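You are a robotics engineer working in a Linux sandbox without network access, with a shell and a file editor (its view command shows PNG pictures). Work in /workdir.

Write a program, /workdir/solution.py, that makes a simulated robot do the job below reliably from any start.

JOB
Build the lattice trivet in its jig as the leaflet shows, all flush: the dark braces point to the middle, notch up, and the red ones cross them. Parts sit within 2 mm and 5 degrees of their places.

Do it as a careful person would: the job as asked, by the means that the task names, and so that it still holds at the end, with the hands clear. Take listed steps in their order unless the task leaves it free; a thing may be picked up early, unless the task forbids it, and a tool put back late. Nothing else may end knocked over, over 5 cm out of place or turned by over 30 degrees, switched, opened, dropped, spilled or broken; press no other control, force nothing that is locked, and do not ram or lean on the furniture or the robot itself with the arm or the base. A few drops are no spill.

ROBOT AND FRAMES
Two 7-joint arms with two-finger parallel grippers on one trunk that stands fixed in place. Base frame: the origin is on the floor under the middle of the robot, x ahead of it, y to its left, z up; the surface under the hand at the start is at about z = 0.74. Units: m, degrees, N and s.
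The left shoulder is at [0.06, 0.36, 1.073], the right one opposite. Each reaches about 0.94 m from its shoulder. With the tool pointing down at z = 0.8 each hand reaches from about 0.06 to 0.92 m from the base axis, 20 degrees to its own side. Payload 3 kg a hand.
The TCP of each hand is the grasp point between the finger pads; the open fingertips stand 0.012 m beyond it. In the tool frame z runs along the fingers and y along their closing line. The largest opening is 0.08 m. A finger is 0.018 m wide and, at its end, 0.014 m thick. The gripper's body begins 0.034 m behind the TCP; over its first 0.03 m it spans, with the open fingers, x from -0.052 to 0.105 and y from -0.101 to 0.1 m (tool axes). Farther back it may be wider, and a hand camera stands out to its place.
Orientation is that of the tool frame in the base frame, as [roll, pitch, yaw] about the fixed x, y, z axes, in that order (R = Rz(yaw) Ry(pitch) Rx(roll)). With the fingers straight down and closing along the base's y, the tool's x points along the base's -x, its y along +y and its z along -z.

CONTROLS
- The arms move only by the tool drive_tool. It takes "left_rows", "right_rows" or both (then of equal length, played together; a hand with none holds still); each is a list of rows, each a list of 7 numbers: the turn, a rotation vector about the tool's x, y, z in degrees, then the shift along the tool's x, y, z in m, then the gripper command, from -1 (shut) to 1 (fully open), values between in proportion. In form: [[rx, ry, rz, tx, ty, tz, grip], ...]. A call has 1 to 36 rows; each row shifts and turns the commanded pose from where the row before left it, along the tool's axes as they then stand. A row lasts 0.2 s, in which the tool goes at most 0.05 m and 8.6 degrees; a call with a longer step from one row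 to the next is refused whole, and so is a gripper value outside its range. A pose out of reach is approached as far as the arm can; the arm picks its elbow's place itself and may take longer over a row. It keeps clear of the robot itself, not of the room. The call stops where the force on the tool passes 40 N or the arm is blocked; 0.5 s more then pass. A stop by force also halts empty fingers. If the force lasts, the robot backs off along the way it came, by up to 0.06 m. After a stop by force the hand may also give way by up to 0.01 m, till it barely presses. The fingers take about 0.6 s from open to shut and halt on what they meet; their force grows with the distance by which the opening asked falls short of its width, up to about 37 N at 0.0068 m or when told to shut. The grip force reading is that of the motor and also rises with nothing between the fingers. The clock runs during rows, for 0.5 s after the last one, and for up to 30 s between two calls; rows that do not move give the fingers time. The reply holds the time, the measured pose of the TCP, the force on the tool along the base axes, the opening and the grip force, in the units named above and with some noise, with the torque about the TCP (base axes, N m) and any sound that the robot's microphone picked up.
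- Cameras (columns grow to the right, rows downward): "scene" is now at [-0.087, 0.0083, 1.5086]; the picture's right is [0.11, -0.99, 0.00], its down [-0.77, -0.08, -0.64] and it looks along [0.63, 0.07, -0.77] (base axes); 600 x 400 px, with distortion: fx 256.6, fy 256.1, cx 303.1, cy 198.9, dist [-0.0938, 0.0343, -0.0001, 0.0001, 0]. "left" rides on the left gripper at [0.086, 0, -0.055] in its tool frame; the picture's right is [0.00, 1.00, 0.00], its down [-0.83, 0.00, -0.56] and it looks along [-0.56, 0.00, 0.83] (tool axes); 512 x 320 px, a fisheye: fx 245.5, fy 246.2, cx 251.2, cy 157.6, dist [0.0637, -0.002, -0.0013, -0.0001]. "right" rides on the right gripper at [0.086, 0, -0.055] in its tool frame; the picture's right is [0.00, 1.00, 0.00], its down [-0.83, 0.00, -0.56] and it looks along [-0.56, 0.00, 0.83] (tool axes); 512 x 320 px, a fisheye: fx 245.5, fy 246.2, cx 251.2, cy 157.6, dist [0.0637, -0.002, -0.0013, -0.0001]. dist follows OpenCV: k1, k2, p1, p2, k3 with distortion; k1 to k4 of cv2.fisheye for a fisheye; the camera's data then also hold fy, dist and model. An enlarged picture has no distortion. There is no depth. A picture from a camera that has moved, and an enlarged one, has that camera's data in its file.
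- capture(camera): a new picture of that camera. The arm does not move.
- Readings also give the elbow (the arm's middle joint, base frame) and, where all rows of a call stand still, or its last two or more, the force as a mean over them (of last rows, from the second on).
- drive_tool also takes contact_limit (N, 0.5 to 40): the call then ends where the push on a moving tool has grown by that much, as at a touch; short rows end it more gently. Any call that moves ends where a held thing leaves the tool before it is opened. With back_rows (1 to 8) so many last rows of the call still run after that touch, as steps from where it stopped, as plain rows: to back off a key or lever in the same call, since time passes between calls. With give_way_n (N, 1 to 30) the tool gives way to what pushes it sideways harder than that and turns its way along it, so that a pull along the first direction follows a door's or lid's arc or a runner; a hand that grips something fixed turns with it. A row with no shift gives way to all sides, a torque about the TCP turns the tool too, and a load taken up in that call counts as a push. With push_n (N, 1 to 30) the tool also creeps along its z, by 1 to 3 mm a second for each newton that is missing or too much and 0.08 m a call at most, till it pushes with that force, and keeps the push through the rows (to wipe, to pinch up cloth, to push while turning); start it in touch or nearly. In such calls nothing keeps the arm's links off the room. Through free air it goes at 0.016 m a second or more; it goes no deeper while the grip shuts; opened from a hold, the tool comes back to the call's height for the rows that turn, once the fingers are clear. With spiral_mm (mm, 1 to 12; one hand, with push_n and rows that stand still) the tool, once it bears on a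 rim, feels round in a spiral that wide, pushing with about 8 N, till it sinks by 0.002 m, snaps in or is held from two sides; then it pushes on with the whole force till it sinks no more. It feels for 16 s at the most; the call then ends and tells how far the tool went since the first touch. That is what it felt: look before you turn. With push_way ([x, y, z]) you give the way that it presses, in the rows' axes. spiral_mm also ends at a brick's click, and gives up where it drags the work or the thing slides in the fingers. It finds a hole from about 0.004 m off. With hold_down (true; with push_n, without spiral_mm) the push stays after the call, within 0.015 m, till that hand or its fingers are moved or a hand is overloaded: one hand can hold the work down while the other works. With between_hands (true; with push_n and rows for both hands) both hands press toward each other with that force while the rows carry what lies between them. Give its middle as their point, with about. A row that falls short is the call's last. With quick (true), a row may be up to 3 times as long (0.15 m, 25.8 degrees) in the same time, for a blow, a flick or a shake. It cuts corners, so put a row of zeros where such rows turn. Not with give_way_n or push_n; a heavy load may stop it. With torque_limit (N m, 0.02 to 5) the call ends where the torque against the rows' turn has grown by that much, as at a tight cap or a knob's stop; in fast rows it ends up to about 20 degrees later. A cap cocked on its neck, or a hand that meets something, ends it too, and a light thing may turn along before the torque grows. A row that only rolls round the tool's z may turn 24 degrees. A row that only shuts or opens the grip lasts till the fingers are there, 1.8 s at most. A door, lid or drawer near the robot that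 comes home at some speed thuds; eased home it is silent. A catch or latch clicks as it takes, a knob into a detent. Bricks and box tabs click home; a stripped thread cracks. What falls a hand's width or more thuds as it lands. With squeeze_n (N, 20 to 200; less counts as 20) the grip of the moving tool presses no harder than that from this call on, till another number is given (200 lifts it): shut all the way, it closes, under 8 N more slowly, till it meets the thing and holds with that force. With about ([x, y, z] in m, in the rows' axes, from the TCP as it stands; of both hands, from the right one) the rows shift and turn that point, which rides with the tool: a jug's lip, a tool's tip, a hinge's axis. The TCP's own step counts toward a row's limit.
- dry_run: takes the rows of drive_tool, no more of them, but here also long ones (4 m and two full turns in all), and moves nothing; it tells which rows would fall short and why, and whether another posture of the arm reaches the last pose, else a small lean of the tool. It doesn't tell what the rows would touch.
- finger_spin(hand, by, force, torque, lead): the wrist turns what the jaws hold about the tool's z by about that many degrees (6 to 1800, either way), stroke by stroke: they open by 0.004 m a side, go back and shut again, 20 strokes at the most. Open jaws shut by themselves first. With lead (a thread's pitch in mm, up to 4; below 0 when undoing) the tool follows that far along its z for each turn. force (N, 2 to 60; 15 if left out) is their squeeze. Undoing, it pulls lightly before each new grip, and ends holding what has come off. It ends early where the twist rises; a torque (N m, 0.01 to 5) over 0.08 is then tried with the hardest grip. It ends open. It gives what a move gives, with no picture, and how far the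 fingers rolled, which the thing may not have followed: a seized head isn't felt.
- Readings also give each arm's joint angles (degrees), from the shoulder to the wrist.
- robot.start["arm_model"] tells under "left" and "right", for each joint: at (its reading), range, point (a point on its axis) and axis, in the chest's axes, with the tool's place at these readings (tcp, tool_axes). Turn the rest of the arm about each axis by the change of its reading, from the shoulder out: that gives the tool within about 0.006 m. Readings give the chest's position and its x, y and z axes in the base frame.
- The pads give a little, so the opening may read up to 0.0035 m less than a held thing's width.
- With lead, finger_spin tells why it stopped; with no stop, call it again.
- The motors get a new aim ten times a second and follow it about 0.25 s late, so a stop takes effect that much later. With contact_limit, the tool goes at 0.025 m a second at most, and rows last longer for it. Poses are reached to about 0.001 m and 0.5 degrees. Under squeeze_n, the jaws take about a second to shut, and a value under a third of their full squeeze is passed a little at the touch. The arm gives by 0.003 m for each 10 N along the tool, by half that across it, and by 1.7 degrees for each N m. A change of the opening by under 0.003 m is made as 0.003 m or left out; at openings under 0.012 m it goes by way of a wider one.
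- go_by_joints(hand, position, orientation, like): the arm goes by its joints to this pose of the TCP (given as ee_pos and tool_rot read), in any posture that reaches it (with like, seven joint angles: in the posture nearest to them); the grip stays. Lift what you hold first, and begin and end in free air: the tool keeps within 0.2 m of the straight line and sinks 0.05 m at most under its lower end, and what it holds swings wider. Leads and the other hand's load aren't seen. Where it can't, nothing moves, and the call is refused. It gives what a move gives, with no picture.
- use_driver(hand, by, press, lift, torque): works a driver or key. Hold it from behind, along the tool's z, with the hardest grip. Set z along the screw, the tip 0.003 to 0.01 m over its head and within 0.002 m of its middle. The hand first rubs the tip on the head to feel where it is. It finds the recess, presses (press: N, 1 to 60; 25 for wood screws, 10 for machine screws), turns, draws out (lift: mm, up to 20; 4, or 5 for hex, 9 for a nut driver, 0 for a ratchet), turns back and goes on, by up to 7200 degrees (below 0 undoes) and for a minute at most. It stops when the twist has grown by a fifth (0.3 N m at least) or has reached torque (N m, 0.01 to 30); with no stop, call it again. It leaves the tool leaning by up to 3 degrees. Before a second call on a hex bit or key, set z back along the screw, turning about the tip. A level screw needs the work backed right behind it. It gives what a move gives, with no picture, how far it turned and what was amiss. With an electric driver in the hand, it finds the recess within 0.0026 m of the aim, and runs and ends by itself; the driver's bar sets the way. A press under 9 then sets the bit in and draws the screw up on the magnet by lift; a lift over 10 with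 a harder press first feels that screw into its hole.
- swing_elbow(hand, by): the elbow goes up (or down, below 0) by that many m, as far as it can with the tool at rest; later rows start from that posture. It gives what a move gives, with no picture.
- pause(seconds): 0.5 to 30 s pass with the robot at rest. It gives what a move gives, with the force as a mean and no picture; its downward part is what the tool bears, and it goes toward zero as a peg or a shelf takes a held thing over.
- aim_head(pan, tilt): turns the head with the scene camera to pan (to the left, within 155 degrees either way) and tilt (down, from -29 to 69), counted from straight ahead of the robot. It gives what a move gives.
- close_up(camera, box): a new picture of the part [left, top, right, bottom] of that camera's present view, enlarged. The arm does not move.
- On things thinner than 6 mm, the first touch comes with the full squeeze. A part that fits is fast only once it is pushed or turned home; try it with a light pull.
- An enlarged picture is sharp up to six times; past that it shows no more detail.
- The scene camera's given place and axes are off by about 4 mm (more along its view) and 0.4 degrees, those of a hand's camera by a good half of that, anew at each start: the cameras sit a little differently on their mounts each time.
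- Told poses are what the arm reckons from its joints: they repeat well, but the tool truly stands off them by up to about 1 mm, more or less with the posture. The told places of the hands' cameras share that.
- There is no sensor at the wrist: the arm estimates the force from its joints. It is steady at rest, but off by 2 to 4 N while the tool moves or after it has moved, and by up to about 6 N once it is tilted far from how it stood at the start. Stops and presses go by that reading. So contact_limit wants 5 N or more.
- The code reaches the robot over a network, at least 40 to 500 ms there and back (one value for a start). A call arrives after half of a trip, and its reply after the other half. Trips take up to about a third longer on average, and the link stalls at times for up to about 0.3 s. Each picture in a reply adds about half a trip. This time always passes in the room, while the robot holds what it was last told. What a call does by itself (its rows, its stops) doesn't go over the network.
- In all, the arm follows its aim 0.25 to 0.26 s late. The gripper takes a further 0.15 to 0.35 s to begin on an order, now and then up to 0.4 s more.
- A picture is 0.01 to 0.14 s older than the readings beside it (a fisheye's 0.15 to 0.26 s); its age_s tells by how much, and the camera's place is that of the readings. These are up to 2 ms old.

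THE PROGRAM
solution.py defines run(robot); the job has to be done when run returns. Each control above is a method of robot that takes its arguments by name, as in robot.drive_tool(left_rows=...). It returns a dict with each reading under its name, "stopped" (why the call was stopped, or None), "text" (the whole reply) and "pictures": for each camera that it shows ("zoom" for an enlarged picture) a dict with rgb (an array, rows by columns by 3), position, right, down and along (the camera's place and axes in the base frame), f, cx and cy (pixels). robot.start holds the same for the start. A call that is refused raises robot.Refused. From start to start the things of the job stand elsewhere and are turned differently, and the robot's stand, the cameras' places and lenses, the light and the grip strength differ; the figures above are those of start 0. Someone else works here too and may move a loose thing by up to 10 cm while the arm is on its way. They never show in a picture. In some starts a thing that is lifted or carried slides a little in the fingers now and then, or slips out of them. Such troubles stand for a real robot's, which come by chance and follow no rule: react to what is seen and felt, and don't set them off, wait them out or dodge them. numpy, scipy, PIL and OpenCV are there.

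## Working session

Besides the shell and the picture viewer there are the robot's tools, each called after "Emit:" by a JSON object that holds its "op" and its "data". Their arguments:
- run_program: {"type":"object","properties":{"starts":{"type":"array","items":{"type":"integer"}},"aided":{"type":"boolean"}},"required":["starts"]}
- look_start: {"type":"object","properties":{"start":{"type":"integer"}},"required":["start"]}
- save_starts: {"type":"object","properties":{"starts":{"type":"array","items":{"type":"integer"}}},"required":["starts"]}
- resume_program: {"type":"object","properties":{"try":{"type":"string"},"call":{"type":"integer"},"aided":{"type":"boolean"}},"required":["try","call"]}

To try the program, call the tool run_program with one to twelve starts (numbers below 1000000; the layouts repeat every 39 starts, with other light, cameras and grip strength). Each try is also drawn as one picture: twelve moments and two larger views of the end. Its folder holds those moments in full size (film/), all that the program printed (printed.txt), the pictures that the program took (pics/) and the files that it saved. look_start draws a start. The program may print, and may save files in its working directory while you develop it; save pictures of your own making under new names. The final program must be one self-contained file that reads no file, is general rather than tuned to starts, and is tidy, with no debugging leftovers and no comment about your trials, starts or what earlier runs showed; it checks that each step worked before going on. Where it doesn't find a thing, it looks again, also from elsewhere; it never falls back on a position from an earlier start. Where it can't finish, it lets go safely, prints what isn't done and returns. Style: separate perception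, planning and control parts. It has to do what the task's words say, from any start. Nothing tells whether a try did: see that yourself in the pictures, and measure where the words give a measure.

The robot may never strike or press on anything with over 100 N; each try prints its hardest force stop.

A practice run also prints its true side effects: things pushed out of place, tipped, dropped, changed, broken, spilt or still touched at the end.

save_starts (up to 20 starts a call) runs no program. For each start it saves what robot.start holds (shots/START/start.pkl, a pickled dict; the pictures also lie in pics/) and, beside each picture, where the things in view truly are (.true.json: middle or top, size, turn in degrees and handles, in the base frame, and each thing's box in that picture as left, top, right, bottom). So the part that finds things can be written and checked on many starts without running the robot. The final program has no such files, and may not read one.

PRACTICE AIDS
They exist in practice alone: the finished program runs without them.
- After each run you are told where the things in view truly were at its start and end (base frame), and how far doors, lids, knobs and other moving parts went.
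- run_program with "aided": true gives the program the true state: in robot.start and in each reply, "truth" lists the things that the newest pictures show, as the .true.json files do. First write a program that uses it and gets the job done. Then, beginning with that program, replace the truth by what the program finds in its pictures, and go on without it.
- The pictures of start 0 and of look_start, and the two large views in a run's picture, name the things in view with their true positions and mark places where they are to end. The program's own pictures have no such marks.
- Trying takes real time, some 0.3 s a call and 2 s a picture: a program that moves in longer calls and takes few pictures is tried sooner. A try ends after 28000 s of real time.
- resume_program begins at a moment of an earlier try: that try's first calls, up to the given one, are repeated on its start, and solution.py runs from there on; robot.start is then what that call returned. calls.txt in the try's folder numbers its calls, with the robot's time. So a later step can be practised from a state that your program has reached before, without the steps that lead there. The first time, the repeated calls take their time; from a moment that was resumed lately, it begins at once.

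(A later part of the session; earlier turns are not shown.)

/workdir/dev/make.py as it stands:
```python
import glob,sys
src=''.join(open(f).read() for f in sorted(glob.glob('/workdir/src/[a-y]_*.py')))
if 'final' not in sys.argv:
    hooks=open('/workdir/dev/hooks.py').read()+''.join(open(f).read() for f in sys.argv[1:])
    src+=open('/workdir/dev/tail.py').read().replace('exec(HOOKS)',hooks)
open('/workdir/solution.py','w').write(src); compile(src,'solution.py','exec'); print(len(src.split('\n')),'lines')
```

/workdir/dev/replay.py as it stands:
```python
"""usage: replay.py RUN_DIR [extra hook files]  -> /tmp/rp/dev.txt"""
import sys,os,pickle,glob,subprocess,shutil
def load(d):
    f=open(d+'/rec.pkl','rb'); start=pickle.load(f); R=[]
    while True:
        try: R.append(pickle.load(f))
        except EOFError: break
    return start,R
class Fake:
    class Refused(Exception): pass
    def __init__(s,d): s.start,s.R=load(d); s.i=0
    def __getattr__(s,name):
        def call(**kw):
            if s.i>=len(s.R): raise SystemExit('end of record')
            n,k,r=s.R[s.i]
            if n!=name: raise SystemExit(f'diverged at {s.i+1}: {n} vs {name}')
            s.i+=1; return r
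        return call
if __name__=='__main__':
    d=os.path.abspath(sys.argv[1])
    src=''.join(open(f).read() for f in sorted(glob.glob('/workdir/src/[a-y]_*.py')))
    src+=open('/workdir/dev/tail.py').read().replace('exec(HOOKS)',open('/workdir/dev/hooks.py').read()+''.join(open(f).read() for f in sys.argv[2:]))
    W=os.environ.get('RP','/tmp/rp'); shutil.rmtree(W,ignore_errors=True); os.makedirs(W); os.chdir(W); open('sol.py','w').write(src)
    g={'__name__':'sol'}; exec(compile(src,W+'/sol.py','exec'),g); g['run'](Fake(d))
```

```bash
cd /workdir && cat src/e_control.py; cat dev/hooks.py dev/tail.py dev/drops.py dev/s.sh
```

```text
# ------------------------------------------------------------------------------------------------
# Control: one arm, and the head
# ------------------------------------------------------------------------------------------------

TOUCH = 7


class Setback(Exception):
    """A step did not go as planned; the table has to be looked at again."""


class Arm:
    """Moves one hand through poses and takes pictures with its camera."""

    FIELD_OF_VIEW = 37
    REST_JOINTS = [-60, 15, 0, 120, 0, 45, 0]

    def __init__(self, robot, side):
        self.robot, self.side = robot, side
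        self.reply, self.asked_opening, self.load = robot.start, WIDE_OPEN, None
        self.aim = shift(*robot.start[f"{side}_ee_pos"])
        self.aim[:3, :3] = Rotation.from_matrix(np.transpose(robot.start["arm_model"][side]["tool_axes"])).as_matrix()
        picture = robot.start["pictures"][side]
        self.told_mount = inv(self.aim) @ camera_pose(picture)
        self.mount = Frame(self.told_mount)
        angle = np.radians(self.FIELD_OF_VIEW)
        radius = picture["f"] * angle * (1 + picture["dist"][0] * angle ** 2)
        self.box = [round(picture[middle] + sign * radius) for sign in (-1, 1) for middle in ("cx", "cy")]
        self.box = np.clip(self.box, 0, picture["rgb"].shape[1::-1] * 2).tolist()
        self.rest = shift(0.35, 0.86 * SIDES[side], 0.93) @ turn(180, 0, -120 * SIDES[side])
        self.goal = self.rest

    @property
    def pose(self):
        return shift(*self.reply[f"{self.side}_ee_pos"]) @ turn(*self.reply[f"{self.side}_tool_rot"])

    @property
    def opening(self):
        return self.reply[f"{self.side}_grip_width"]

    @property
    def points(self):
        """Points that cover the hand and what it holds."""
        if self.load:
            return loaded_points(self.load.kind, self.load.local)
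        return hand_points(max(self.opening, self.asked_opening))

    @property
    def is_resting(self):
        return norm((self.aim - self.rest)[:3, 3]) < 0.01

    @property
    def is_wound(self):
        """Whether the elbow has wandered so far that a joint may soon run into its end."""
        joints = self.reply[f"{self.side}_joint angles"]
        return joints[1] < 0 or abs(joints[2]) > 35 or self.is_turned_over

    @property
    def is_turned_over(self):
        """Whether the wrist stands the wrong way round, where it can hardly move."""
        joints = self.reply[f"{self.side}_joint angles"]
        return abs(joints[4]) > 90 and joints[5] < 0

    def unwind(self, height=0.0):
        """Goes to rest, or to a height over it, by the joints; the elbow ends up and the wrist straight."""
        goal = lifted(self.rest, height)
        try:
            self.reply = self.robot.go_by_joints(hand=self.side, position=goal[:3, 3].tolist(),
                                                 orientation=[180, 0, heading(goal)], like=self.REST_JOINTS)
            self.catch_up(goal)
        except self.robot.Refused:
            self.move(goal)

    def drive(self, poses, **options):
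        """Drives through the poses, a row each; says whether it got to the end without a stop."""
        grip = float(np.clip(2 * self.asked_opening / WIDE_OPEN - 1, -1, 1))
        for first in range(0, len(poses), 36):
            chain = [self.aim, *poses[first:first + 36]]
            steps = [untwist(inv(a) @ b) for a, b in zip(chain, chain[1:])]
            rows = [[*step[3:].tolist(), *(step[:3] * MM).tolist(), grip] for step in steps]
            try:
                self.reply = self.robot.drive_tool(**{f"{self.side}_rows": rows}, **options)
            except self.robot.Refused as refusal:
                raise Setback(f"the {self.side} arm refused a move") from refusal
            stopped = self.reply["stopped"] or "stopped" in self.reply["text"]
            self.aim = chain[-1]
            if stopped:
                self.catch_up(min(chain, key=lambda pose: norm(untwist(inv(pose) @ self.pose))))
            if self.load and (self.opening < 0.003 or "left the tool" in self.reply["text"]):
                kind, self.load = self.load.kind, None
                raise Setback(f"a {kind.name} is not in the {self.side} hand")
            if stopped:
                return False
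        return True

    def catch_up(self, aim):
        """Takes the tool's place as its aim; its turn too, unless that is as near to aim as the arm gets."""
        pose = self.pose
        if norm(untwist(inv(aim) @ pose)[3:]) < 1:
            pose[:3, :3] = aim[:3, :3]
        self.aim = pose

    def follow(self, path):
        """Moves along a path through free air."""
        self.goal = path[-1]
        if not self.drive([*path, self.goal]):
            raise Setback(f"the {self.side} hand was stopped on its way")
        for _ in range(3):
            if self.is_off(self.goal, 2, 1):
                self.catch_up(self.aim)
                self.drive(sweep(self.side, self.aim, self.goal))
        if self.is_off(self.goal, 6, 3):
            self.catch_up(self.aim)
            raise Setback(f"the {self.side} hand fell short")

    def is_off(self, goal, millimetres, degrees):
        miss = untwist(inv(self.pose) @ goal)
        return norm(miss[:3]) > millimetres or norm(miss[3:]) > degrees

    def move(self, goal):
        self.follow(sweep(self.side, self.aim, goal))

    def land(self, goal, slack):
        """Brings the tool to within slack (mm and degrees) of a nearby goal.

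        The arm rounds off small steps, so each try is a hop.
        """
        for _ in range(8):
            miss = untwist(inv(self.pose) @ goal)
            off = np.abs(miss) > slack
            if not off.any():
                return
            aim = self.aim @ twist(miss * off)
            run_up = lifted(aim @ twist(-np.sign(miss) * off * (2.5, 2.5, 0, 1.2, 1.2, 1.2)), 0.005)
            if not self.drive([*sweep(self.side, self.aim, run_up), aim, aim]):
                raise Setback(f"the {self.side} hand met something")

    def feel(self, step, force=TOUCH, stride=3 * MM):
        """Shifts the tool slowly by a step; says whether it met something on the way."""
        shares = np.linspace(0, 1, int(norm(step) / stride) + 2)[1:]
        return not self.drive([shift(*share * np.asarray(step)) @ self.aim for share in shares], contact_limit=force)

    def lower(self, depth, force=TOUCH, stride=3 * MM):
        return self.feel((0, 0, -depth), force, stride)

    def rub(self, poses, force):
        """Goes through the poses while it presses down."""
        self.drive(poses, push_n=force, push_way=(-self.aim[2, :3]).tolist())
        self.catch_up(self.aim)

    def set_opening(self, opening):
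        self.asked_opening = opening
        self.drive([self.aim])

    def grip(self, kind, hold):
        """Shuts the fingers on a part that is to lie at hold."""
        wide = self.asked_opening
        self.set_opening(0)
        if not -4 * MM < self.opening - held_width(kind, hold) < 2 * MM:
            self.set_opening(wide)
            raise Setback(f"the {self.side} fingers did not close on a {kind.name}")
        self.load = Part(kind, hold)

    def release(self, play):
        width, self.load = held_width(self.load.kind, self.load.local), None
        self.set_opening(width + play)

    def look(self):
        """A view, and the frame of the tool in it; that frame's own pose is the error of the readings."""
        picture = self.robot.close_up(camera=self.side, box=self.box)["pictures"]["zoom"]
        tool = Frame(np.eye(4), Frame(self.pose))
        fingers = Frame(np.eye(4), tool, fingers_solid(self.opening))
        return View(picture, Frame(self.mount.local, tool), [fingers]), tool


class Head:
    """Takes a sharp picture of all that the arms can reach."""

    REACHED = grid((0.15, 1.1), (-0.72, 0.8), 0.74)

    def __init__(self, robot):
        self.robot, self.mount_error = robot, np.eye(4)

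    def look(self, pan):
        self.robot.aim_head(pan=pan, tilt=48)
        whole = self.robot.capture(camera="scene")["pictures"]["scene"]
        pixels = View(whole, Frame(camera_pose(whole))).project(self.REACHED)
        size = np.array(whole["rgb"].shape[1::-1])
        low, high = np.maximum(pixels.min(0), 0), np.minimum(pixels.max(0), size)
        tile = (high - low) / (3, 2)
        boxes = [np.clip([low + index * tile - 3, low + (index + 1) * tile + 3], 0, size)
                 for index in grid(range(3), range(2))]
        picture = stitch([self.robot.close_up(camera="scene", box=box.round().astype(int).ravel().tolist())
                          ["pictures"]["zoom"] for box in boxes])
        return View(picture, Frame(self.mount_error, Frame(camera_pose(picture))))
def _eul(T): return Rotation.from_matrix(T[:3, :3]).as_euler("xyz", degrees=True).round().astype(int).tolist()
def _desc(s, p): return f"{p.kind.name[0]}{p.stance}{'!' if s.is_stray(p) else ''}{(p.pose[:3 if s.is_stray(p) else 2, 3] * 1e3).round().astype(int).tolist()}{_eul(p.spot) if s.is_stray(p) else round(heading(p.pose))}".replace(" ", "")
def _cal(r, self, side):
    views, targets, bodies, doubts = _state["fit"]; arm = self.arms[side]
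    LOG("CAL", arm.side, "mount", untwist(inv(arm.told_mount) @ arm.mount.local), "jig", untwist(r), np.array([support(v, targets[0], bodies) for v in views]))
_wrap(Workshop, "calibrate", _cal)
def _parts(r, s, view, *a, **k):
    LOG("SURVEY", "hand" if k else "head", "leaflet", untwist(inv(s.table) @ s.leaflet.pose)[[0, 1, 5]], "jig %.2f" % support(view, s.jig, s.bodies()), "missing", [s.missing(k) for k in KINDS], " ".join(_desc(s, p) for p in s.loose if view.covers(p) > .5))
    _save("survey", view, s.bodies(), s.bodies(), 1)
_wrap(Scene, "find_loose_parts", _parts)
_old_pick = Workshop.pick_up
def _pick(self, c):
    how = "H" if c.next_hold is not None else "F" if c.goal[2, 3] < self.scene.table[2, 3] + .012 else ""
    LOG("PLAN", _state.get("place"), c.side[0] + how, round(c.cost, 2), _desc(self.scene, c.part), "pick", _eul(c.part.spot @ c.pick), "put", c.goal[:2, 3] * 1e3, _eul(c.goal @ inv(c.hold)), round(c.opening * 1e3))
    _state["carry"] = c
    return _old_pick(self, c)
Workshop.pick_up = _pick
_old_advance = Builder.advance
def _advance(self, place):
    _state["place"] = place.name
    return _old_advance(self, place)
Builder.advance = _advance
def _settle(r, s, view, kind, spots, likely, without=None):
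    if without:
        LOG("  SETTLE", untwist(inv(spots[0]) @ r.spot), r.stance, round(r.support, 2)); _save("settle", view, [r], s.bodies(without) + [r], 1)
_wrap(Scene, "settle", _settle)
def _hold(r, s, view, tool, load):
    views, targets, bodies, doubts = _state["fit"]; held = targets[0]; c = _state["carry"]
    LOG("  SIGHT h", untwist(r[0] @ inv(c.hold)), "arm", untwist(tool.local)[[0, 1, 2, 5]], "part-goal", untwist(inv(c.goal) @ held.pose), "sup", round(r[1], 2), round(support(view, s.jig, bodies), 2), "lat", untwist(s.lattice.local)[[0, 1, 5]])
    _save("sight", view, targets, bodies, 1)
_wrap(Scene, "measure_hold", _hold)
def _heights(r, self): LOG("  HEIGHTS", self.heights() * 1e3, round(self.way_left() * 1e3, 1))
_wrap(Insertion, "sight", _heights)
def _lined(r, self, attempt): LOG("  LINED", attempt, min((untwist(inv(w[0]) @ self.arm.pose) for w in self.ways.values()), key=norm))
_wrap(Insertion, "line_up", _lined)
_old_release = Arm.release
def _release(self, play):
    LOG("  RELEASE"); return _old_release(self, play)
Arm.release = _release
def _wig(r, self, *a): LOG("  WIGGLED")
_wrap(Arm, "rub", _wig)
_wrap(Arm, "unwind", lambda r, self, *a: LOG("  UNWOUND", a, self.side, self.reply[self.side + "_joint angles"], self.pose[:3, 3]))
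_wrap(None, "plan_pressing", lambda r, *a: _state.__setitem__("press", r))
_old_rise = Workshop.rise
def _rise(self, arm, *a):
    p = _state.get("press")
    if p and p.side == arm.side and norm((arm.pose - p.tool)[:2, 3]) < .01 and arm.opening < .003:
        LOG("  PRESSED", round((arm.pose - p.tool)[2, 3] * 1e3, 2), p.side, round(p.cost, 1)); _state["press"] = None
    return _old_rise(self, arm, *a)
Workshop.rise = _rise
_old_check = Scene.check_built
def _check(s, view):
    before = set(s.built); sups = np.array([support(view, p, s.bodies()) for p in s.built.values()])
    r = _old_check(s, view); LOG("NOTE check", "proud", r, "gone", sorted(before - set(s.built)), " " * 40, sups); return r
Scene.check_built = _check
_old_init = Setback.__init__
def _setback(self, *a): LOG("SETBACK", *a); _old_init(self, *a)
Setback.__init__ = _setback
_old_drag = Workshop.drag
def _drag(self, d):
    LOG("PLAN", _state.get("place"), d.side[0] + "D", round(d.cost, 2), _desc(self.scene, d.part), "step", d.step * 1e3, _eul(d.tool)); return _old_drag(self, d)
Workshop.drag = _drag


# ===== dev harness =====
import pickle, time, traceback, zlib
_log = open("dev.txt", "w")
np.set_printoptions(precision=2, suppress=True, linewidth=220)
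def LOG(*a):
    print(*a, file=_log, flush=True)
class Recorder:
    def __init__(self, robot):
        self._robot, self.start, self.Refused, self.n = robot, robot.start, robot.Refused, 0
        self._f = open("rec.pkl", "wb"); pickle.dump(robot.start, self._f)
    def __getattr__(self, name):
        def call(**kw):
            try:
                r = getattr(self._robot, name)(**kw)
            except self.Refused as e:
                LOG("   REFUSED", name, e); raise
            self.n += 1
            pickle.dump((name, kw, r), self._f); self._f.flush()
            if name == "drive_tool":
                for h in ("left", "right"):
                    if h + "_rows" in kw:
                        t = [l for l in r["text"].split("\n") if ":" not in l[:24] and "joints allow" not in l]
                        LOG(f"      #{self.n} t={r['clock']} {h[0]} n={len(kw[h+'_rows'])}", np.array(r[h + "_ee_pos"]) * 1e3, r[h + "_tool_rot"], "F", r[h + "_wrist_force"], "w", r[h + "_grip_width"], " ".join(t)[:90] or r["stopped"] or "")
            else:
                LOG(f"      #{self.n} {name}", r["text"][:200] if name == "dry_run" else "")
            return r
        return call
def _wrap(owner, name, after):
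    old = getattr(owner, name) if isinstance(owner, type) else globals()[name]
    def new(*a, **k):
        r = old(*a, **k); after(r, *a, **k); return r
    setattr(owner, name, new) if isinstance(owner, type) else globals().__setitem__(name, new)
def _overlay(view, targets, bodies, scale=2):
    im = np.clip((view.rgb - BLACK_LEVEL) * 1.2, 0, 255).astype(np.uint8); im = cv2.resize(im, None, fx=scale, fy=scale, interpolation=cv2.INTER_CUBIC)
    for t in targets:
        o = Outline(view, t, bodies)
        if not len(o.points): continue
        off, cl = o.measure(2.0)
        for p, a, c in zip(o.pixels(), off, cl):
            col = (0, 255, 0) if abs(a) < .7 and c > .3 else (255, 255, 0) if abs(a) < 1.5 and c > .3 else (255, 0, 255)
            q = ((p + .5) * scale - .5) * 16; cv2.circle(im, (int(q[0]), int(q[1])), 14, col, -1, cv2.LINE_AA, 4)
    return im
_state = {}
def _save(tag, view, targets, bodies, scale=2):
    cv2.imwrite(f"o{_state['robot'].n:04d}_{tag}.jpg", _overlay(view, targets, bodies, scale)[..., ::-1], [1, 88])
def _after_fit(r, views, targets, bodies, doubts, **k): _state["fit"] = (views, targets, bodies, doubts)
_wrap(None, "fit", _after_fit)
exec(HOOKS)
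_run = run
def run(robot):
    rec = _state["robot"] = Recorder(robot); t = time.time()
    try:
        _run(rec)
    except BaseException:
        LOG(traceback.format_exc()); print(traceback.format_exc()[-300:])
    rec.capture(camera="scene")
    LOG("real time", time.time() - t)
_rng = np.random.default_rng(int(time.time() * 1e3) % 2**31)
_drops = {"n": 0}
def _drop(arm, why):
    _drops["n"] += 1
    LOG("NOTE forced", why, arm.load.kind.name, (arm.pose @ arm.load.local)[:3, 3] * 1e3)
    load, arm.load = arm.load, None
    arm.set_opening(0.02); arm.load = load; arm.set_opening(0)
_old_put_in = Builder.put_in
def _put_in(self, arm, goal, place):
    p = 0.3
    _drops["mode"] = None if _rng.random() > p or _drops["n"] >= 5 else _rng.choice(["way", "way", "way", "way", "over", "low"])
    return _old_put_in(self, arm, goal, place)
Builder.put_in = _put_in
_old_travel = Workshop.travel
def _travel(self, arm, goal):
    mode = _drops.get("mode")
    if arm.load and mode == "way":
        _drops["mode"] = None
        path = route(self.scene, arm.side, arm.aim, goal, arm.points)
        over = [i for i, t in enumerate(path) if np.abs((inv(self.scene.jig.pose) @ t)[:2, 3]).max() < .16 and norm((t - goal)[:3, 3]) > .012] or [len(path) - 1]
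        arm.follow(path[:_rng.choice(over) + 1]); _drop(arm, mode)
    _old_travel(self, arm, goal)
    if arm.load and mode == "over":
        _drops["mode"] = None; _drop(arm, mode)
Workshop.travel = _travel
_old_enter = Insertion.enter
def _enter(self, way):
    if _drops.get("mode") == "low":
        _drops["mode"] = None; _drop(self.arm, "low")
    return _old_enter(self, way)
Insertion.enter = _enter
python3 /workdir/dev/sum.py "/workdir/runs/$1*" | sed 's/{check proud \[\] gone \[\] *}/✓/g; s/:-\?[01]\.[0-9]//g; s/ <#\([0-9]*\) a [a-z ]* is not in the [a-z]* hand>/ <\1 drop>/g; s/{forced \([a-z]*\) [^}]*}/!\1/g; s/  */ /g'
```

```bash
cd /workdir && head -290 src/f_builder.py
```

```text
# ------------------------------------------------------------------------------------------------
# Control: the job
# ------------------------------------------------------------------------------------------------

PUSH, FLUSH = 15, 1.6 * MM
PATIENCE, AWKWARD = 48, 8.5
ROUGHLY = (1, 1, 1, 0.6, 0.6, 0.6)
EXACTLY = {INTO_SLOTS: (0.6, 0.25, 0.8, 0.5, 0.3, 0.2), INTO_NOTCHES: (0.35, 0.35, 1, 0.4, 0.3, 0.13),
           INTO_CORNERS: (0.4, 0.3, 0.6, 0.5, 0.5, 0.3)}


class Insertion:
    """Brings a held part into its place by sight and touch."""

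    def __init__(self, scene, arm, place, goal):
        self.scene, self.arm, self.place = scene, arm, place
        self.seat, self.first_hold = inv(scene.lattice.pose) @ goal, arm.load.local
        self.gripped_end = -1 if inv(arm.load.local)[0, 3] < 0 else 1
        self.home = self.ways = None

    def sight(self):
        """Looks, and works out the tool's readings with the part seated and on the two ways in."""
        scene, arm = self.scene, self.arm
        view, tool = arm.look()
        arm.load.local, share = scene.measure_hold(view, tool, arm.load)
        offset, goal, grasp = tool.parent.pose @ inv(tool.pose), scene.lattice.pose @ self.seat, inv(arm.load.local)
        self.home = offset @ goal @ grasp
        self.ways = {end: offset @ entry_poses(goal, self.place, end) @ grasp for end in (1, -1)}
        return share

    def check_hold(self):
        """Looks, and gives up on a part that has slid so far that it has to be gripped anew."""
        place = self.place
        share = self.sight()
        slide = np.abs(untwist(self.arm.load.local @ inv(self.first_hold))).max()
        # An upper bar shows no notches, so only a small slide of it can be measured well.
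        limit = 1.5 if place.way is INTO_NOTCHES else 6
        if share < SEEN or slide > limit or np.isinf(release_height(self.scene, place, self.home)[0]):
            raise Setback(f"the {place.kind.name} has slid in the fingers")

    def heights(self):
        """How far the two ends of the part are above their seats."""
        load = self.arm.load
        ends = apply(load.local, load.spine[[0, -1]])
        return (apply(self.arm.pose, ends) - apply(self.home, ends))[:, 2]

    def way_left(self):
        return self.arm.pose[2, 3] - self.home[2, 3]

    def line_up(self, attempt):
        """Puts the part exactly over its place, and returns the way in. Tries take the usable ways in turn."""
        arm, place = self.arm, self.place
        self.check_hold()
        costs = {end: strain(arm.side, self.ways[end]).max()
                 for end in ((self.gripped_end,) if place.kind is BAR else (1, -1))}
        usable = [end for end in sorted(costs, key=costs.get) if np.isfinite(costs[end])]
        if not usable:
            raise Setback(f"{place.name} is out of reach")
        end = usable[attempt % len(usable)]
        drop = max(arm.aim[2, 3] - self.ways[end][0][2, 3], 0.005)
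        arm.move(lifted(self.ways[end][0], drop))
        if arm.lower(drop) and arm.pose[2, 3] > self.ways[end][0][2, 3] + 2 * MM:
            raise Setback(f"something lies over {place.name}")
        self.check_hold()
        arm.land(self.ways[end][0], EXACTLY[place.way])
        return self.ways[end] @ inv(self.ways[end][0]) @ arm.aim

    def enter(self, way):
        """Takes the part along its way in; says whether it has entered."""
        arm, place = self.arm, self.place
        if not arm.drive(way[1:3], contact_limit=TOUCH):
            return False
        arm.drive(way[3:], contact_limit=PUSH)
        if place.kind is not BAR:
            self.sight()
            return self.heights().max() < place.entry - ENTERED
        arm.lower(self.way_left() + 3 * MM)
        self.sight()
        if place.way is INTO_SLOTS and self.way_left() > 4.5 * MM:
            return False
        for _ in range(3):
            if self.heights().max() > FLUSH:
                self.weave()
        return self.way_left() < 3.5 * MM

    def weave(self):
        """Swings a bar about its gripped end while pressing, so that the other end drops in."""
        arm = self.arm
        pivot = Part(BAR, arm.aim @ arm.load.local).spot @ turn(yaw=90 - 90 * self.gripped_end) @ shift(BAR.length / 2)
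        arm.rub(weaving(arm.aim, pivot, (2.5, 0) if self.place.way is INTO_SLOTS else (0, 1.2), 1.5), 12)
        self.sight()

    def run(self):
        """Leaves the part in its place, as deep as the fingers can follow it."""
        arm = self.arm
        for attempt in range(4):
            way = self.line_up(attempt)
            if self.enter(way):
                break
            arm.move(lifted(way[0], 8 * MM))
        else:
            raise Setback(f"{self.place.name} does not go in")
        short = release_height(self.scene, self.place, self.home)[1]
        depth = self.way_left() + (-short if short else 6 * MM)
        if depth > MM:
            arm.lower(depth, PUSH)
        arm.release(RELEASE_PLAY)


class Workshop:
    """The two arms and the head: moves them about the scene, and keeps the scene up to date."""

    def __init__(self, robot):
        self.arms = {side: Arm(robot, side) for side in SIDES}
        self.head = Head(robot)
        self.scene = None

    def travel(self, arm, goal):
        path = route(self.scene, arm.side, arm.aim, goal, arm.points)
        if path is None:
            arm.goal = goal
            raise Setback(f"the {arm.side} hand has no free way")
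        arm.follow(path)

    def rise(self, arm, extra=0.0):
        if arm.is_turned_over:
            arm.drive(sweep(arm.side, arm.aim, lifted(arm.aim, 0.04)))
            arm.catch_up(arm.aim)
            arm.drive(heave(arm.side, arm.aim))
            arm.unwind(0.15)
        arm.move(lifted(aloft(self.scene, arm.aim, arm.points), extra))

    def park(self, arm):
        if not arm.is_resting:
            self.rise(arm)
            self.travel(arm, arm.rest)
        if arm.is_wound:
            arm.unwind()

    def engage(self, side, opening):
        """The empty arm of that side, ready to move, with the other one out of its way."""
        arm = self.arms[side]
        self.park(self.arms[OTHER[side]])
        if arm.is_wound:
            self.park(arm)
        arm.asked_opening = opening
        return arm

    def starts(self):
        return {side: arm.aim for side, arm in self.arms.items()}

    def prepare(self, pan):
        """Finds the jig and its surroundings, and brings the three cameras to agree on it."""
        for arm in self.arms.values():
            arm.move(lifted(arm.aim, max(arm.rest[2, 3] - arm.aim[2, 3], 0)))
            arm.unwind()
        view = self.head.look(pan)
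        jig = find_jig(view, TABLE_HEIGHT)
        if not jig:
            raise Setback("the jig is not to be seen")
        self.scene, seen = Scene(jig), jig.pose
        self.find_surroundings(view)
        right, left = (self.calibrate(side) for side in SIDES)
        jig.local = right @ twist(untwist(inv(right) @ left) / 2)
        view.camera.local = inv(view.camera.parent.pose) @ jig.pose @ inv(seen) @ view.camera.pose
        self.scene.align(view, view.camera, HEAD_DOUBT)
        self.head.mount_error = view.camera.local
        self.find_surroundings(view)
        self.scene.find_loose_parts(view, self.scene.middle, self.scene.half_size)

    def find_surroundings(self, view):
        scene = self.scene
        scene.find_table(view)
        scene.leaflet = find_leaflet(view, scene.table, scene.jig) or scene.leaflet
        if not scene.leaflet:
            raise Setback("the leaflet is not to be seen")

    def calibrate(self, side):
        """Finds where the camera sits on the hand, from three sides and a touch; returns the jig's pose."""
        arm, jig, inward = self.engage(side, WIDE_OPEN), Frame(self.scene.jig.pose, solid=JIG), -SIDES[side]
        looks = []
        for x, y, z, yaw in ((-0.03, -0.07, 0.17, 90), (-0.12, -0.03, 0.17, 0), (-0.07, -0.05, 0.08, 40)):
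            self.travel(arm, self.scene.jig.pose @ shift(x, y * inward, z) @ turn(180, 0, 180 + yaw * inward))
            looks.append(arm.look())
        views, tools = zip(*looks)
        search(views[0], jig, [jig], jig, nudges(span(26, 2), span(26, 2), span(9, 3)), blur=3)
        fit(views[:1], [jig], [jig], {jig: level(5, 2, height=5)}, reaches=(8, 5))
        mounts = tuple(view.camera for view in views)
        doubts = {mounts: (2, 2, 5, 0.3, 0.3, 0.3), **{tool: (0.3, 0.3, 0.3, 0.06, 0.06, 0.06) for tool in tools}}
        fit(views, [jig], [jig], {jig: level(5, 1, height=5), **doubts}, reaches=(12, 8, 4))
        arm.set_opening(0.015)
        floor = lifted(arm.aim, jig.pose[2, 3] + FINGERTIP * MM - arm.aim[2, 3])
        arm.move(lifted(floor, 0.02))
        touched = arm.lower(0.04, stride=1.5 * MM)
        sink = shift(z=arm.pose[2, 3] - floor[2, 3])
        arm.move(lifted(floor, CARRY_HEIGHT))
        for frame in (jig, *mounts):
            frame.local = inv(frame.pose @ inv(frame.local)) @ sink @ frame.pose
        fit(views, [jig], [jig], {jig: level(3, 1), **doubts}, reaches=(5, 3, 2))
        if not touched or min(support(view, jig, [jig]) for view in views) < SEEN:
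            raise Setback(f"the {side} camera does not agree on the jig")
        arm.mount.local = mounts[0].local
        return jig.pose

    def look_around(self, pan):
        """Clears the hands, and returns the head's view."""
        for arm in self.arms.values():
            self.park(arm)
        view = self.head.look(pan)
        self.scene.align(view, view.camera, HEAD_DOUBT)
        return view

    def look_down(self, pose):
        """Looks for the parts round a point of the table with a hand camera."""
        scene = self.scene
        spot = shift(*pose[:2, 3], scene.table[2, 3])
        look = plan_looking(scene, self.starts(), spot)
        if look:
            arm = self.engage(look.side, WIDE_OPEN)
            self.travel(arm, look.tool)
            view, tool = arm.look()
            scene.align(view, tool, ARM_DOUBT)
            scene.find_loose_parts(view, spot, (0.3, 0.3), inspecting=True)

    def look_for_missing(self):
        """Looks down on the jig and then all over the table, until every part is accounted for."""
        scene = self.scene
        spots = scene.middle @ nudges(x=(-200, 120), y=span(330, 330))
        for spot in [scene.table, *sorted(spots, key=lambda spot: norm(spot - scene.table))]:
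            if any(map(scene.missing, KINDS)):
                self.look_down(spot)

    def inspect(self, arm, carry):
        """Goes over a loose part and measures it with the hand camera; says whether the carry still suits."""
        scene, part = self.scene, carry.part
        self.travel(arm, lifted(part.spot @ carry.pick, CARRY_HEIGHT))
        stance = part.stance
        seen = scene.settle(arm.look()[0], part.kind, around(part.spot, part.kind), [stance], without=part)
        part.support, part.inspected = seen.support, seen.support > SEEN
        if not part.inspected:
            raise Setback(f"a {part.kind.name} is not where it was")
        part.local = seen.pose
        return part.stance == stance and np.isfinite(with_pick(scene, carry).cost)

    def pick_up(self, carry):
        """Looks at the part, grips and lifts it. Returns the arm, or None if what it sees calls for another plan."""
        arm, part = self.engage(carry.side, carry.opening), carry.part
        if not self.inspect(arm, carry):
            return None
        pick = part.spot @ carry.pick
        arm.asked_opening = with_pick(self.scene, carry).opening
        arm.move(lifted(pick, 0.03))
        arm.land(lifted(pick, 0.02), ROUGHLY)
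        arm.lower(arm.pose[2, 3] - pick[2, 3])
        if arm.pose[2, 3] > pick[2, 3] + 2.5 * MM:
            raise Setback(f"the fingers met something beside a {part.kind.name}")
        arm.grip(part.kind, twist(untwist(inv(arm.pose) @ pick) * (1, 0, 1, 0, 1, 0)) @ carry.hold)
        self.scene.loose.remove(part)
        self.rise(arm, 0.04 if self.scene.is_stray(part) else 0)
        return arm

    def carry_over(self, arm, goal):
        self.travel(arm, aloft(self.scene, goal @ inv(arm.load.local), arm.points))

    def look_at_load(self, arm):
        """Measures the hold, and says whether that worked."""
        hold, share = self.scene.measure_hold(*arm.look(), arm.load)
        if share > SEEN:
            arm.load.local = hold
        return share > SEEN

    def put_down(self, arm, goal):
        """Stands the held part on the table at goal and lets go."""
        self.carry_over(arm, goal)
        self.look_at_load(arm)
        arm.move(lifted(goal @ inv(arm.load.local), 0.02))
        self.let_go(arm, 0.03)

    def let_go(self, arm, depth):
        arm.lower(depth)
        kind, stance = arm.load.kind, Part(arm.load.kind, arm.pose @ arm.load.local).stance
        pose = arm.pose @ arm.load.local
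        spot = shift(*pose[:2, 3], self.scene.table[2, 3]) @ turn(yaw=heading(pose))
        self.scene.loose.append(Part(kind, spot @ resting(kind, stance)))
        arm.release(2 * RELEASE_PLAY)
        self.rise(arm)

    def put_away(self, arm, suits=None):
```

```bash
cd /workdir && tail -n +291 src/f_builder.py
```

```text
        """Stands the held part on a free spot, if possible one where it suits."""
        self.rise(arm)
        hold = arm.load.local
        carry = Carry(0, arm.side, Part(arm.load.kind, turn(roll=180) @ hold), None, None, hold, None)
        for wish in (suits, None):
            goal = with_spot(self.scene, carry, arm.aim, free_spots(self.scene, arm.load.kind), wish).goal
            if goal is not None:
                return self.put_down(arm, goal)
        raise Setback(f"there is no room for a {arm.load.kind.name}")

    def hand_over(self, giver, carry):
        """Lets the other hand take the held part, and returns that arm."""
        kind, taker = giver.load.kind, self.arms[OTHER[giver.side]]
        self.carry_over(giver, carry.goal)
        if not self.look_at_load(giver):
            raise Setback(f"the {kind.name} has slid in the fingers")
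        giver.move(carry.goal @ inv(giver.load.local))
        grip = giver.pose @ giver.load.local @ inv(carry.next_hold)
        taker.asked_opening = held_width(kind, carry.next_hold) + 0.014
        self.travel(taker, grip @ shift(z=-STAND_OFF))
        try:
            taker.move(grip @ shift(z=-0.025))
            taker.land(grip @ shift(z=-0.025), ROUGHLY)
            taker.feel((grip - taker.pose)[:3, 3])
            if taker.is_off(grip, 3, 2):
                raise Setback(f"the hands did not meet on a {kind.name}")
            giver.set_opening(0)
            taker.grip(kind, carry.next_hold)
            giver.release(0.014)
        finally:
            for arm in (giver, taker):
                if not arm.load:
                    arm.move(arm.aim @ shift(z=-STAND_OFF))
        self.park(giver)
        return taker

    def press(self, spot):
        """Presses on a spot with shut fingertips, weaving if need be; says whether they get down to it."""
        press = plan_pressing(self.scene, self.starts(), spot)
        if not press:
            raise Setback("no hand can press there")
        arm = self.engage(press.side, 0)
        self.travel(arm, lifted(press.tool, 0.022))
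        arm.lower(0.03, PUSH)
        if arm.pose[2, 3] - press.tool[2, 3] > FLUSH:
            arm.rub(weaving(arm.aim, spot @ shift(0.1), (0, 2), 1.2), 2 * PUSH)
        proud = arm.pose[2, 3] - press.tool[2, 3]
        self.rise(arm)
        return -3 * FLUSH < proud < FLUSH

    def drag(self, drag):
        """Slides a part along under shut fingertips, and looks where it has got to."""
        arm = self.engage(drag.side, 0)
        self.travel(arm, lifted(drag.tool, CARRY_HEIGHT))
        arm.move(lifted(drag.tool, 0.012))
        if arm.lower(0.018):
            shares = np.linspace(0, 1, int(norm(drag.step) / (4 * MM)) + 3)
            arm.rub([shift(*share * drag.step) @ arm.aim for share in shares], TOUCH)
        self.rise(arm)
        self.scene.loose.remove(drag.part)
        self.scene.failed_poses.append(drag.tool)
        self.look_down(shift(*drag.step) @ drag.part.pose)


class Builder:
    """Looks, plans and moves until each place of the leaflet is filled."""

    def __init__(self, robot):
        self.shop = Workshop(robot)
        self.places = {place.name: place for place in leaflet_steps()}
        self.prepared, self.trouble, self.pressed = False, [], None

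    @property
    def scene(self):
        return self.shop.scene

    def open_places(self):
        return [place for name, place in self.places.items() if not self.scene or name not in self.scene.built]

    def put_in(self, arm, goal, place):
        """Puts the held part into its place and presses it home."""
        part = self.scene.awaited = Part(place.kind, self.scene.lattice.pose @ place.pose)
        self.shop.carry_over(arm, goal)
        Insertion(self.scene, arm, place, goal).run()
        self.scene.loose.append(part)
        self.shop.rise(arm)
        self.press_home(part, place, first_end=-np.sign((inv(part.pose) @ arm.pose)[0, 3]) or 1)

    def press_home(self, part, place, first_end=1):
        """Presses on a part that lies in its place, and counts it as built if it feels flush."""
        scene, self.pressed = self.scene, place
        seated = Part(place.kind, place.pose, scene.lattice)
        for along in (first_end, -first_end) if place.kind is BAR else (0,):
            if not self.shop.press(seated.spot @ shift(along * PITCH * MM, 0, HEIGHT * MM)):
                raise Setback(f"{place.name} is not flush")
        scene.loose.remove(part)
        scene.built[place.name], scene.awaited = seated, None

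    def clear_stray(self, part, place):
        """Presses a part home that has fallen into the open place, or else stands it on the table."""
        if not part.inspected:
            part.inspected = True
            return self.shop.look_down(part.pose)
        ends = apply(inv(self.scene.lattice.pose @ place.pose) @ part.pose, part.spine[[0, -1]])
        in_place = np.abs(np.abs(ends[:, :2]) - part.spine[-1, :2]).max() < 2.5 * MM
        if in_place and (part.kind, part.stance) == (place.kind, place.stance) and self.pressed is not place:
            self.press_home(part, place)
        elif not self.fetch([part]):
            raise Setback(f"a fallen {part.kind.name} can't be taken")
        elif part not in self.scene.loose:
            self.take_stock(0)

    def fetch(self, parts, suits=None):
        """Carries one of the parts to a free spot, or drags it toward one; says whether there was a way to."""
        carry = plan_fetching(self.scene, parts, suits)
        drag = plan_dragging(self.scene, parts) if not carry or carry.cost > AWKWARD else None
        if drag and (not carry or drag.cost < carry.cost):
            self.shop.drag(drag)
            return True
        arm = carry and self.shop.pick_up(carry)
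        if arm:
            self.shop.put_down(arm, carry.goal)
        return bool(carry)

    def stand_up(self, parts, place):
        """Turns one of the parts toward the stance that the place needs; says whether there was a way to."""
        def suits(part):
            return plan_placing(scene, [part], place) if part.stance == place.stance else turnable(part)

        def turnable(part):
            return plan_turning(scene, [part], place.stance)

        scene, carry = self.scene, plan_turning(self.scene, parts, place.stance)
        if not carry:
            return self.fetch(parts, turnable)
        arm = self.shop.pick_up(carry)
        if arm:
            self.shop.put_away(self.shop.hand_over(arm, carry), suits)
        return True

    def advance(self, place):
        """Takes one step toward filling a place."""
        scene = self.scene
        strays = [part for part in scene.loose if scene.is_stray(part)]
        if strays:
            return self.clear_stray(max(strays, key=lambda part: part.pose[2, 3]), place)
        parts = [part for part in scene.loose if part.kind is place.kind]
        ready = [part for part in parts if part.stance == place.stance]
        carry = plan_placing(scene, ready, place)
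        if carry:
            arm, self.pressed = self.shop.pick_up(carry), None
            return arm and self.put_in(arm, carry.goal, place)
        if self.fetch(ready, lambda part: plan_placing(scene, [part], place)):
            return
        if self.stand_up([part for part in parts if part.stance % 180], place):
            return
        doubtful = [part for part in parts if not part.inspected]
        if doubtful:
            return self.shop.look_down(doubtful[0].pose)
        if scene.missing(place.kind) or not self.stand_up([part for part in parts if part not in ready], place):
            raise Setback(f"no part for {place.name} can be taken")

    def note_trouble(self):
        """Remembers what the arms were heading for, and where they were, when a step went wrong."""
        busy = [arm for arm in self.shop.arms.values() if not arm.is_resting]
        self.scene.failed_poses += [arm.goal for arm in busy]
        self.trouble = self.trouble or [arm.pose for arm in busy]

    def take_stock(self, pan):
        """Frees the hands, finds the loose parts anew, and checks the built ones."""
        shop, scene = self.shop, self.scene
        for arm in sorted(shop.arms.values(), key=lambda arm: bool(arm.load)):
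            if arm.load:
                shop.put_away(arm)
            shop.park(arm)
        view = shop.look_around(pan)
        shop.find_surroundings(view)
        scene.find_loose_parts(view, scene.middle, scene.half_size)
        while self.trouble:
            shop.look_down(self.trouble.pop())
        shop.look_for_missing()
        proud = scene.check_built(view)
        shop.look_for_missing()
        if not any(map(scene.is_stray, scene.loose)):
            for name in proud:
                scene.loose.append(scene.built.pop(name))
                self.press_home(scene.loose[-1], self.places[name])

    def build(self):
        """Goes on until the trivet stands checked; after too many vain steps in a row it returns why not."""
        upset, reason, idle, fewest = False, "nothing helps", 0, len(self.places)
        while idle < PATIENCE:
            pan, todo = (0, 0, 12, -12)[idle % 4], self.open_places()
            try:
                if not self.prepared:
                    self.shop.prepare(pan)
                    self.prepared = True
                    self.shop.look_for_missing()
                elif upset or not todo:
                    self.take_stock(pan)
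                    if not self.open_places():
                        return None
                else:
                    self.advance(todo[0])
                upset = False
            except Setback as setback:
                upset, reason = True, str(setback)
                if self.prepared:
                    self.note_trouble()
            idle = 0 if len(self.open_places()) < fewest else idle + 1
            fewest = min(fewest, len(self.open_places()))
        return reason

    def finish(self):
        """Lets go of what the hands hold, and takes them away."""
        for arm in sorted(self.shop.arms.values(), key=lambda arm: bool(arm.load)):
            with contextlib.suppress(Setback):
                if arm.load:
                    self.shop.put_away(arm)
            with contextlib.suppress(Setback):
                if arm.load:
                    self.shop.let_go(arm, 0.2)
                if self.prepared:
                    self.shop.park(arm)


def run(robot):
    builder = Builder(robot)
    reason = builder.build()
    builder.finish()
    if builder.open_places():
        print("Not done:", ", ".join(place.name for place in builder.open_places()))
    if reason:
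        print("Stopped because", reason)
```

```bash
cd /workdir && python3 dev/make.py final && cp solution.py solution_final_027.py && awk 'length>120{print FILENAME": "FNR": "length}' src/*.py; python3 -m pyflakes solution.py 2>&1 | head; python3 dev/make.py; cat dev/ends.py; ls runs | tail -3; df -h /workdir | tail -1
```

```text
1921 lines
src/c_finding.py: 293: 121
src/d_planning.py: 151: 121
python3.13: No module named pyflakes
2042 lines
"""Montage of the jig in the last head view of runs -> /tmp/m.png"""
import sys,glob; sys.path.insert(0,'/workdir/dev')
from lib import *
from replay import load
ims=[]
for d in sorted(sum([glob.glob('/workdir/runs/'+a+'*') for a in sys.argv[1:]],[])):
    s,R=load(d); i=max(i for i,(n,k,r) in enumerate(R) if n=='aim_head')
    p=stitch([r['pictures']['zoom'] for n,k,r in R[i+2:i+8]]); v=View(p,Frame(camera_pose(p)))
    i0=min(i for i,(n,k,r) in enumerate(R) if n=='aim_head'); p0=stitch([r['pictures']['zoom'] for n,k,r in R[i0+2:i0+8]])
    j=find_jig(View(p0,Frame(camera_pose(p0))),TABLE_HEIGHT); c=v.project(j.pose[:3,3]).round().astype(int)
    im=np.clip(p['rgb'][c[1]-95:c[1]+95,c[0]-140:c[0]+140]*1.3,0,255).astype(np.uint8); im=cv2.resize(im,None,fx=1.65,fy=1.65,interpolation=cv2.INTER_CUBIC)
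    cv2.putText(im,f'{d[14:]} +{len(R)-i-8}',(4,14),0,.5,(255,255,0),1); ims.append(im)
montage(ims,3,'/tmp/m.png')
027_start134
027_start135
027_start136
/dev/vda        252G   22G   60G  27% /
```

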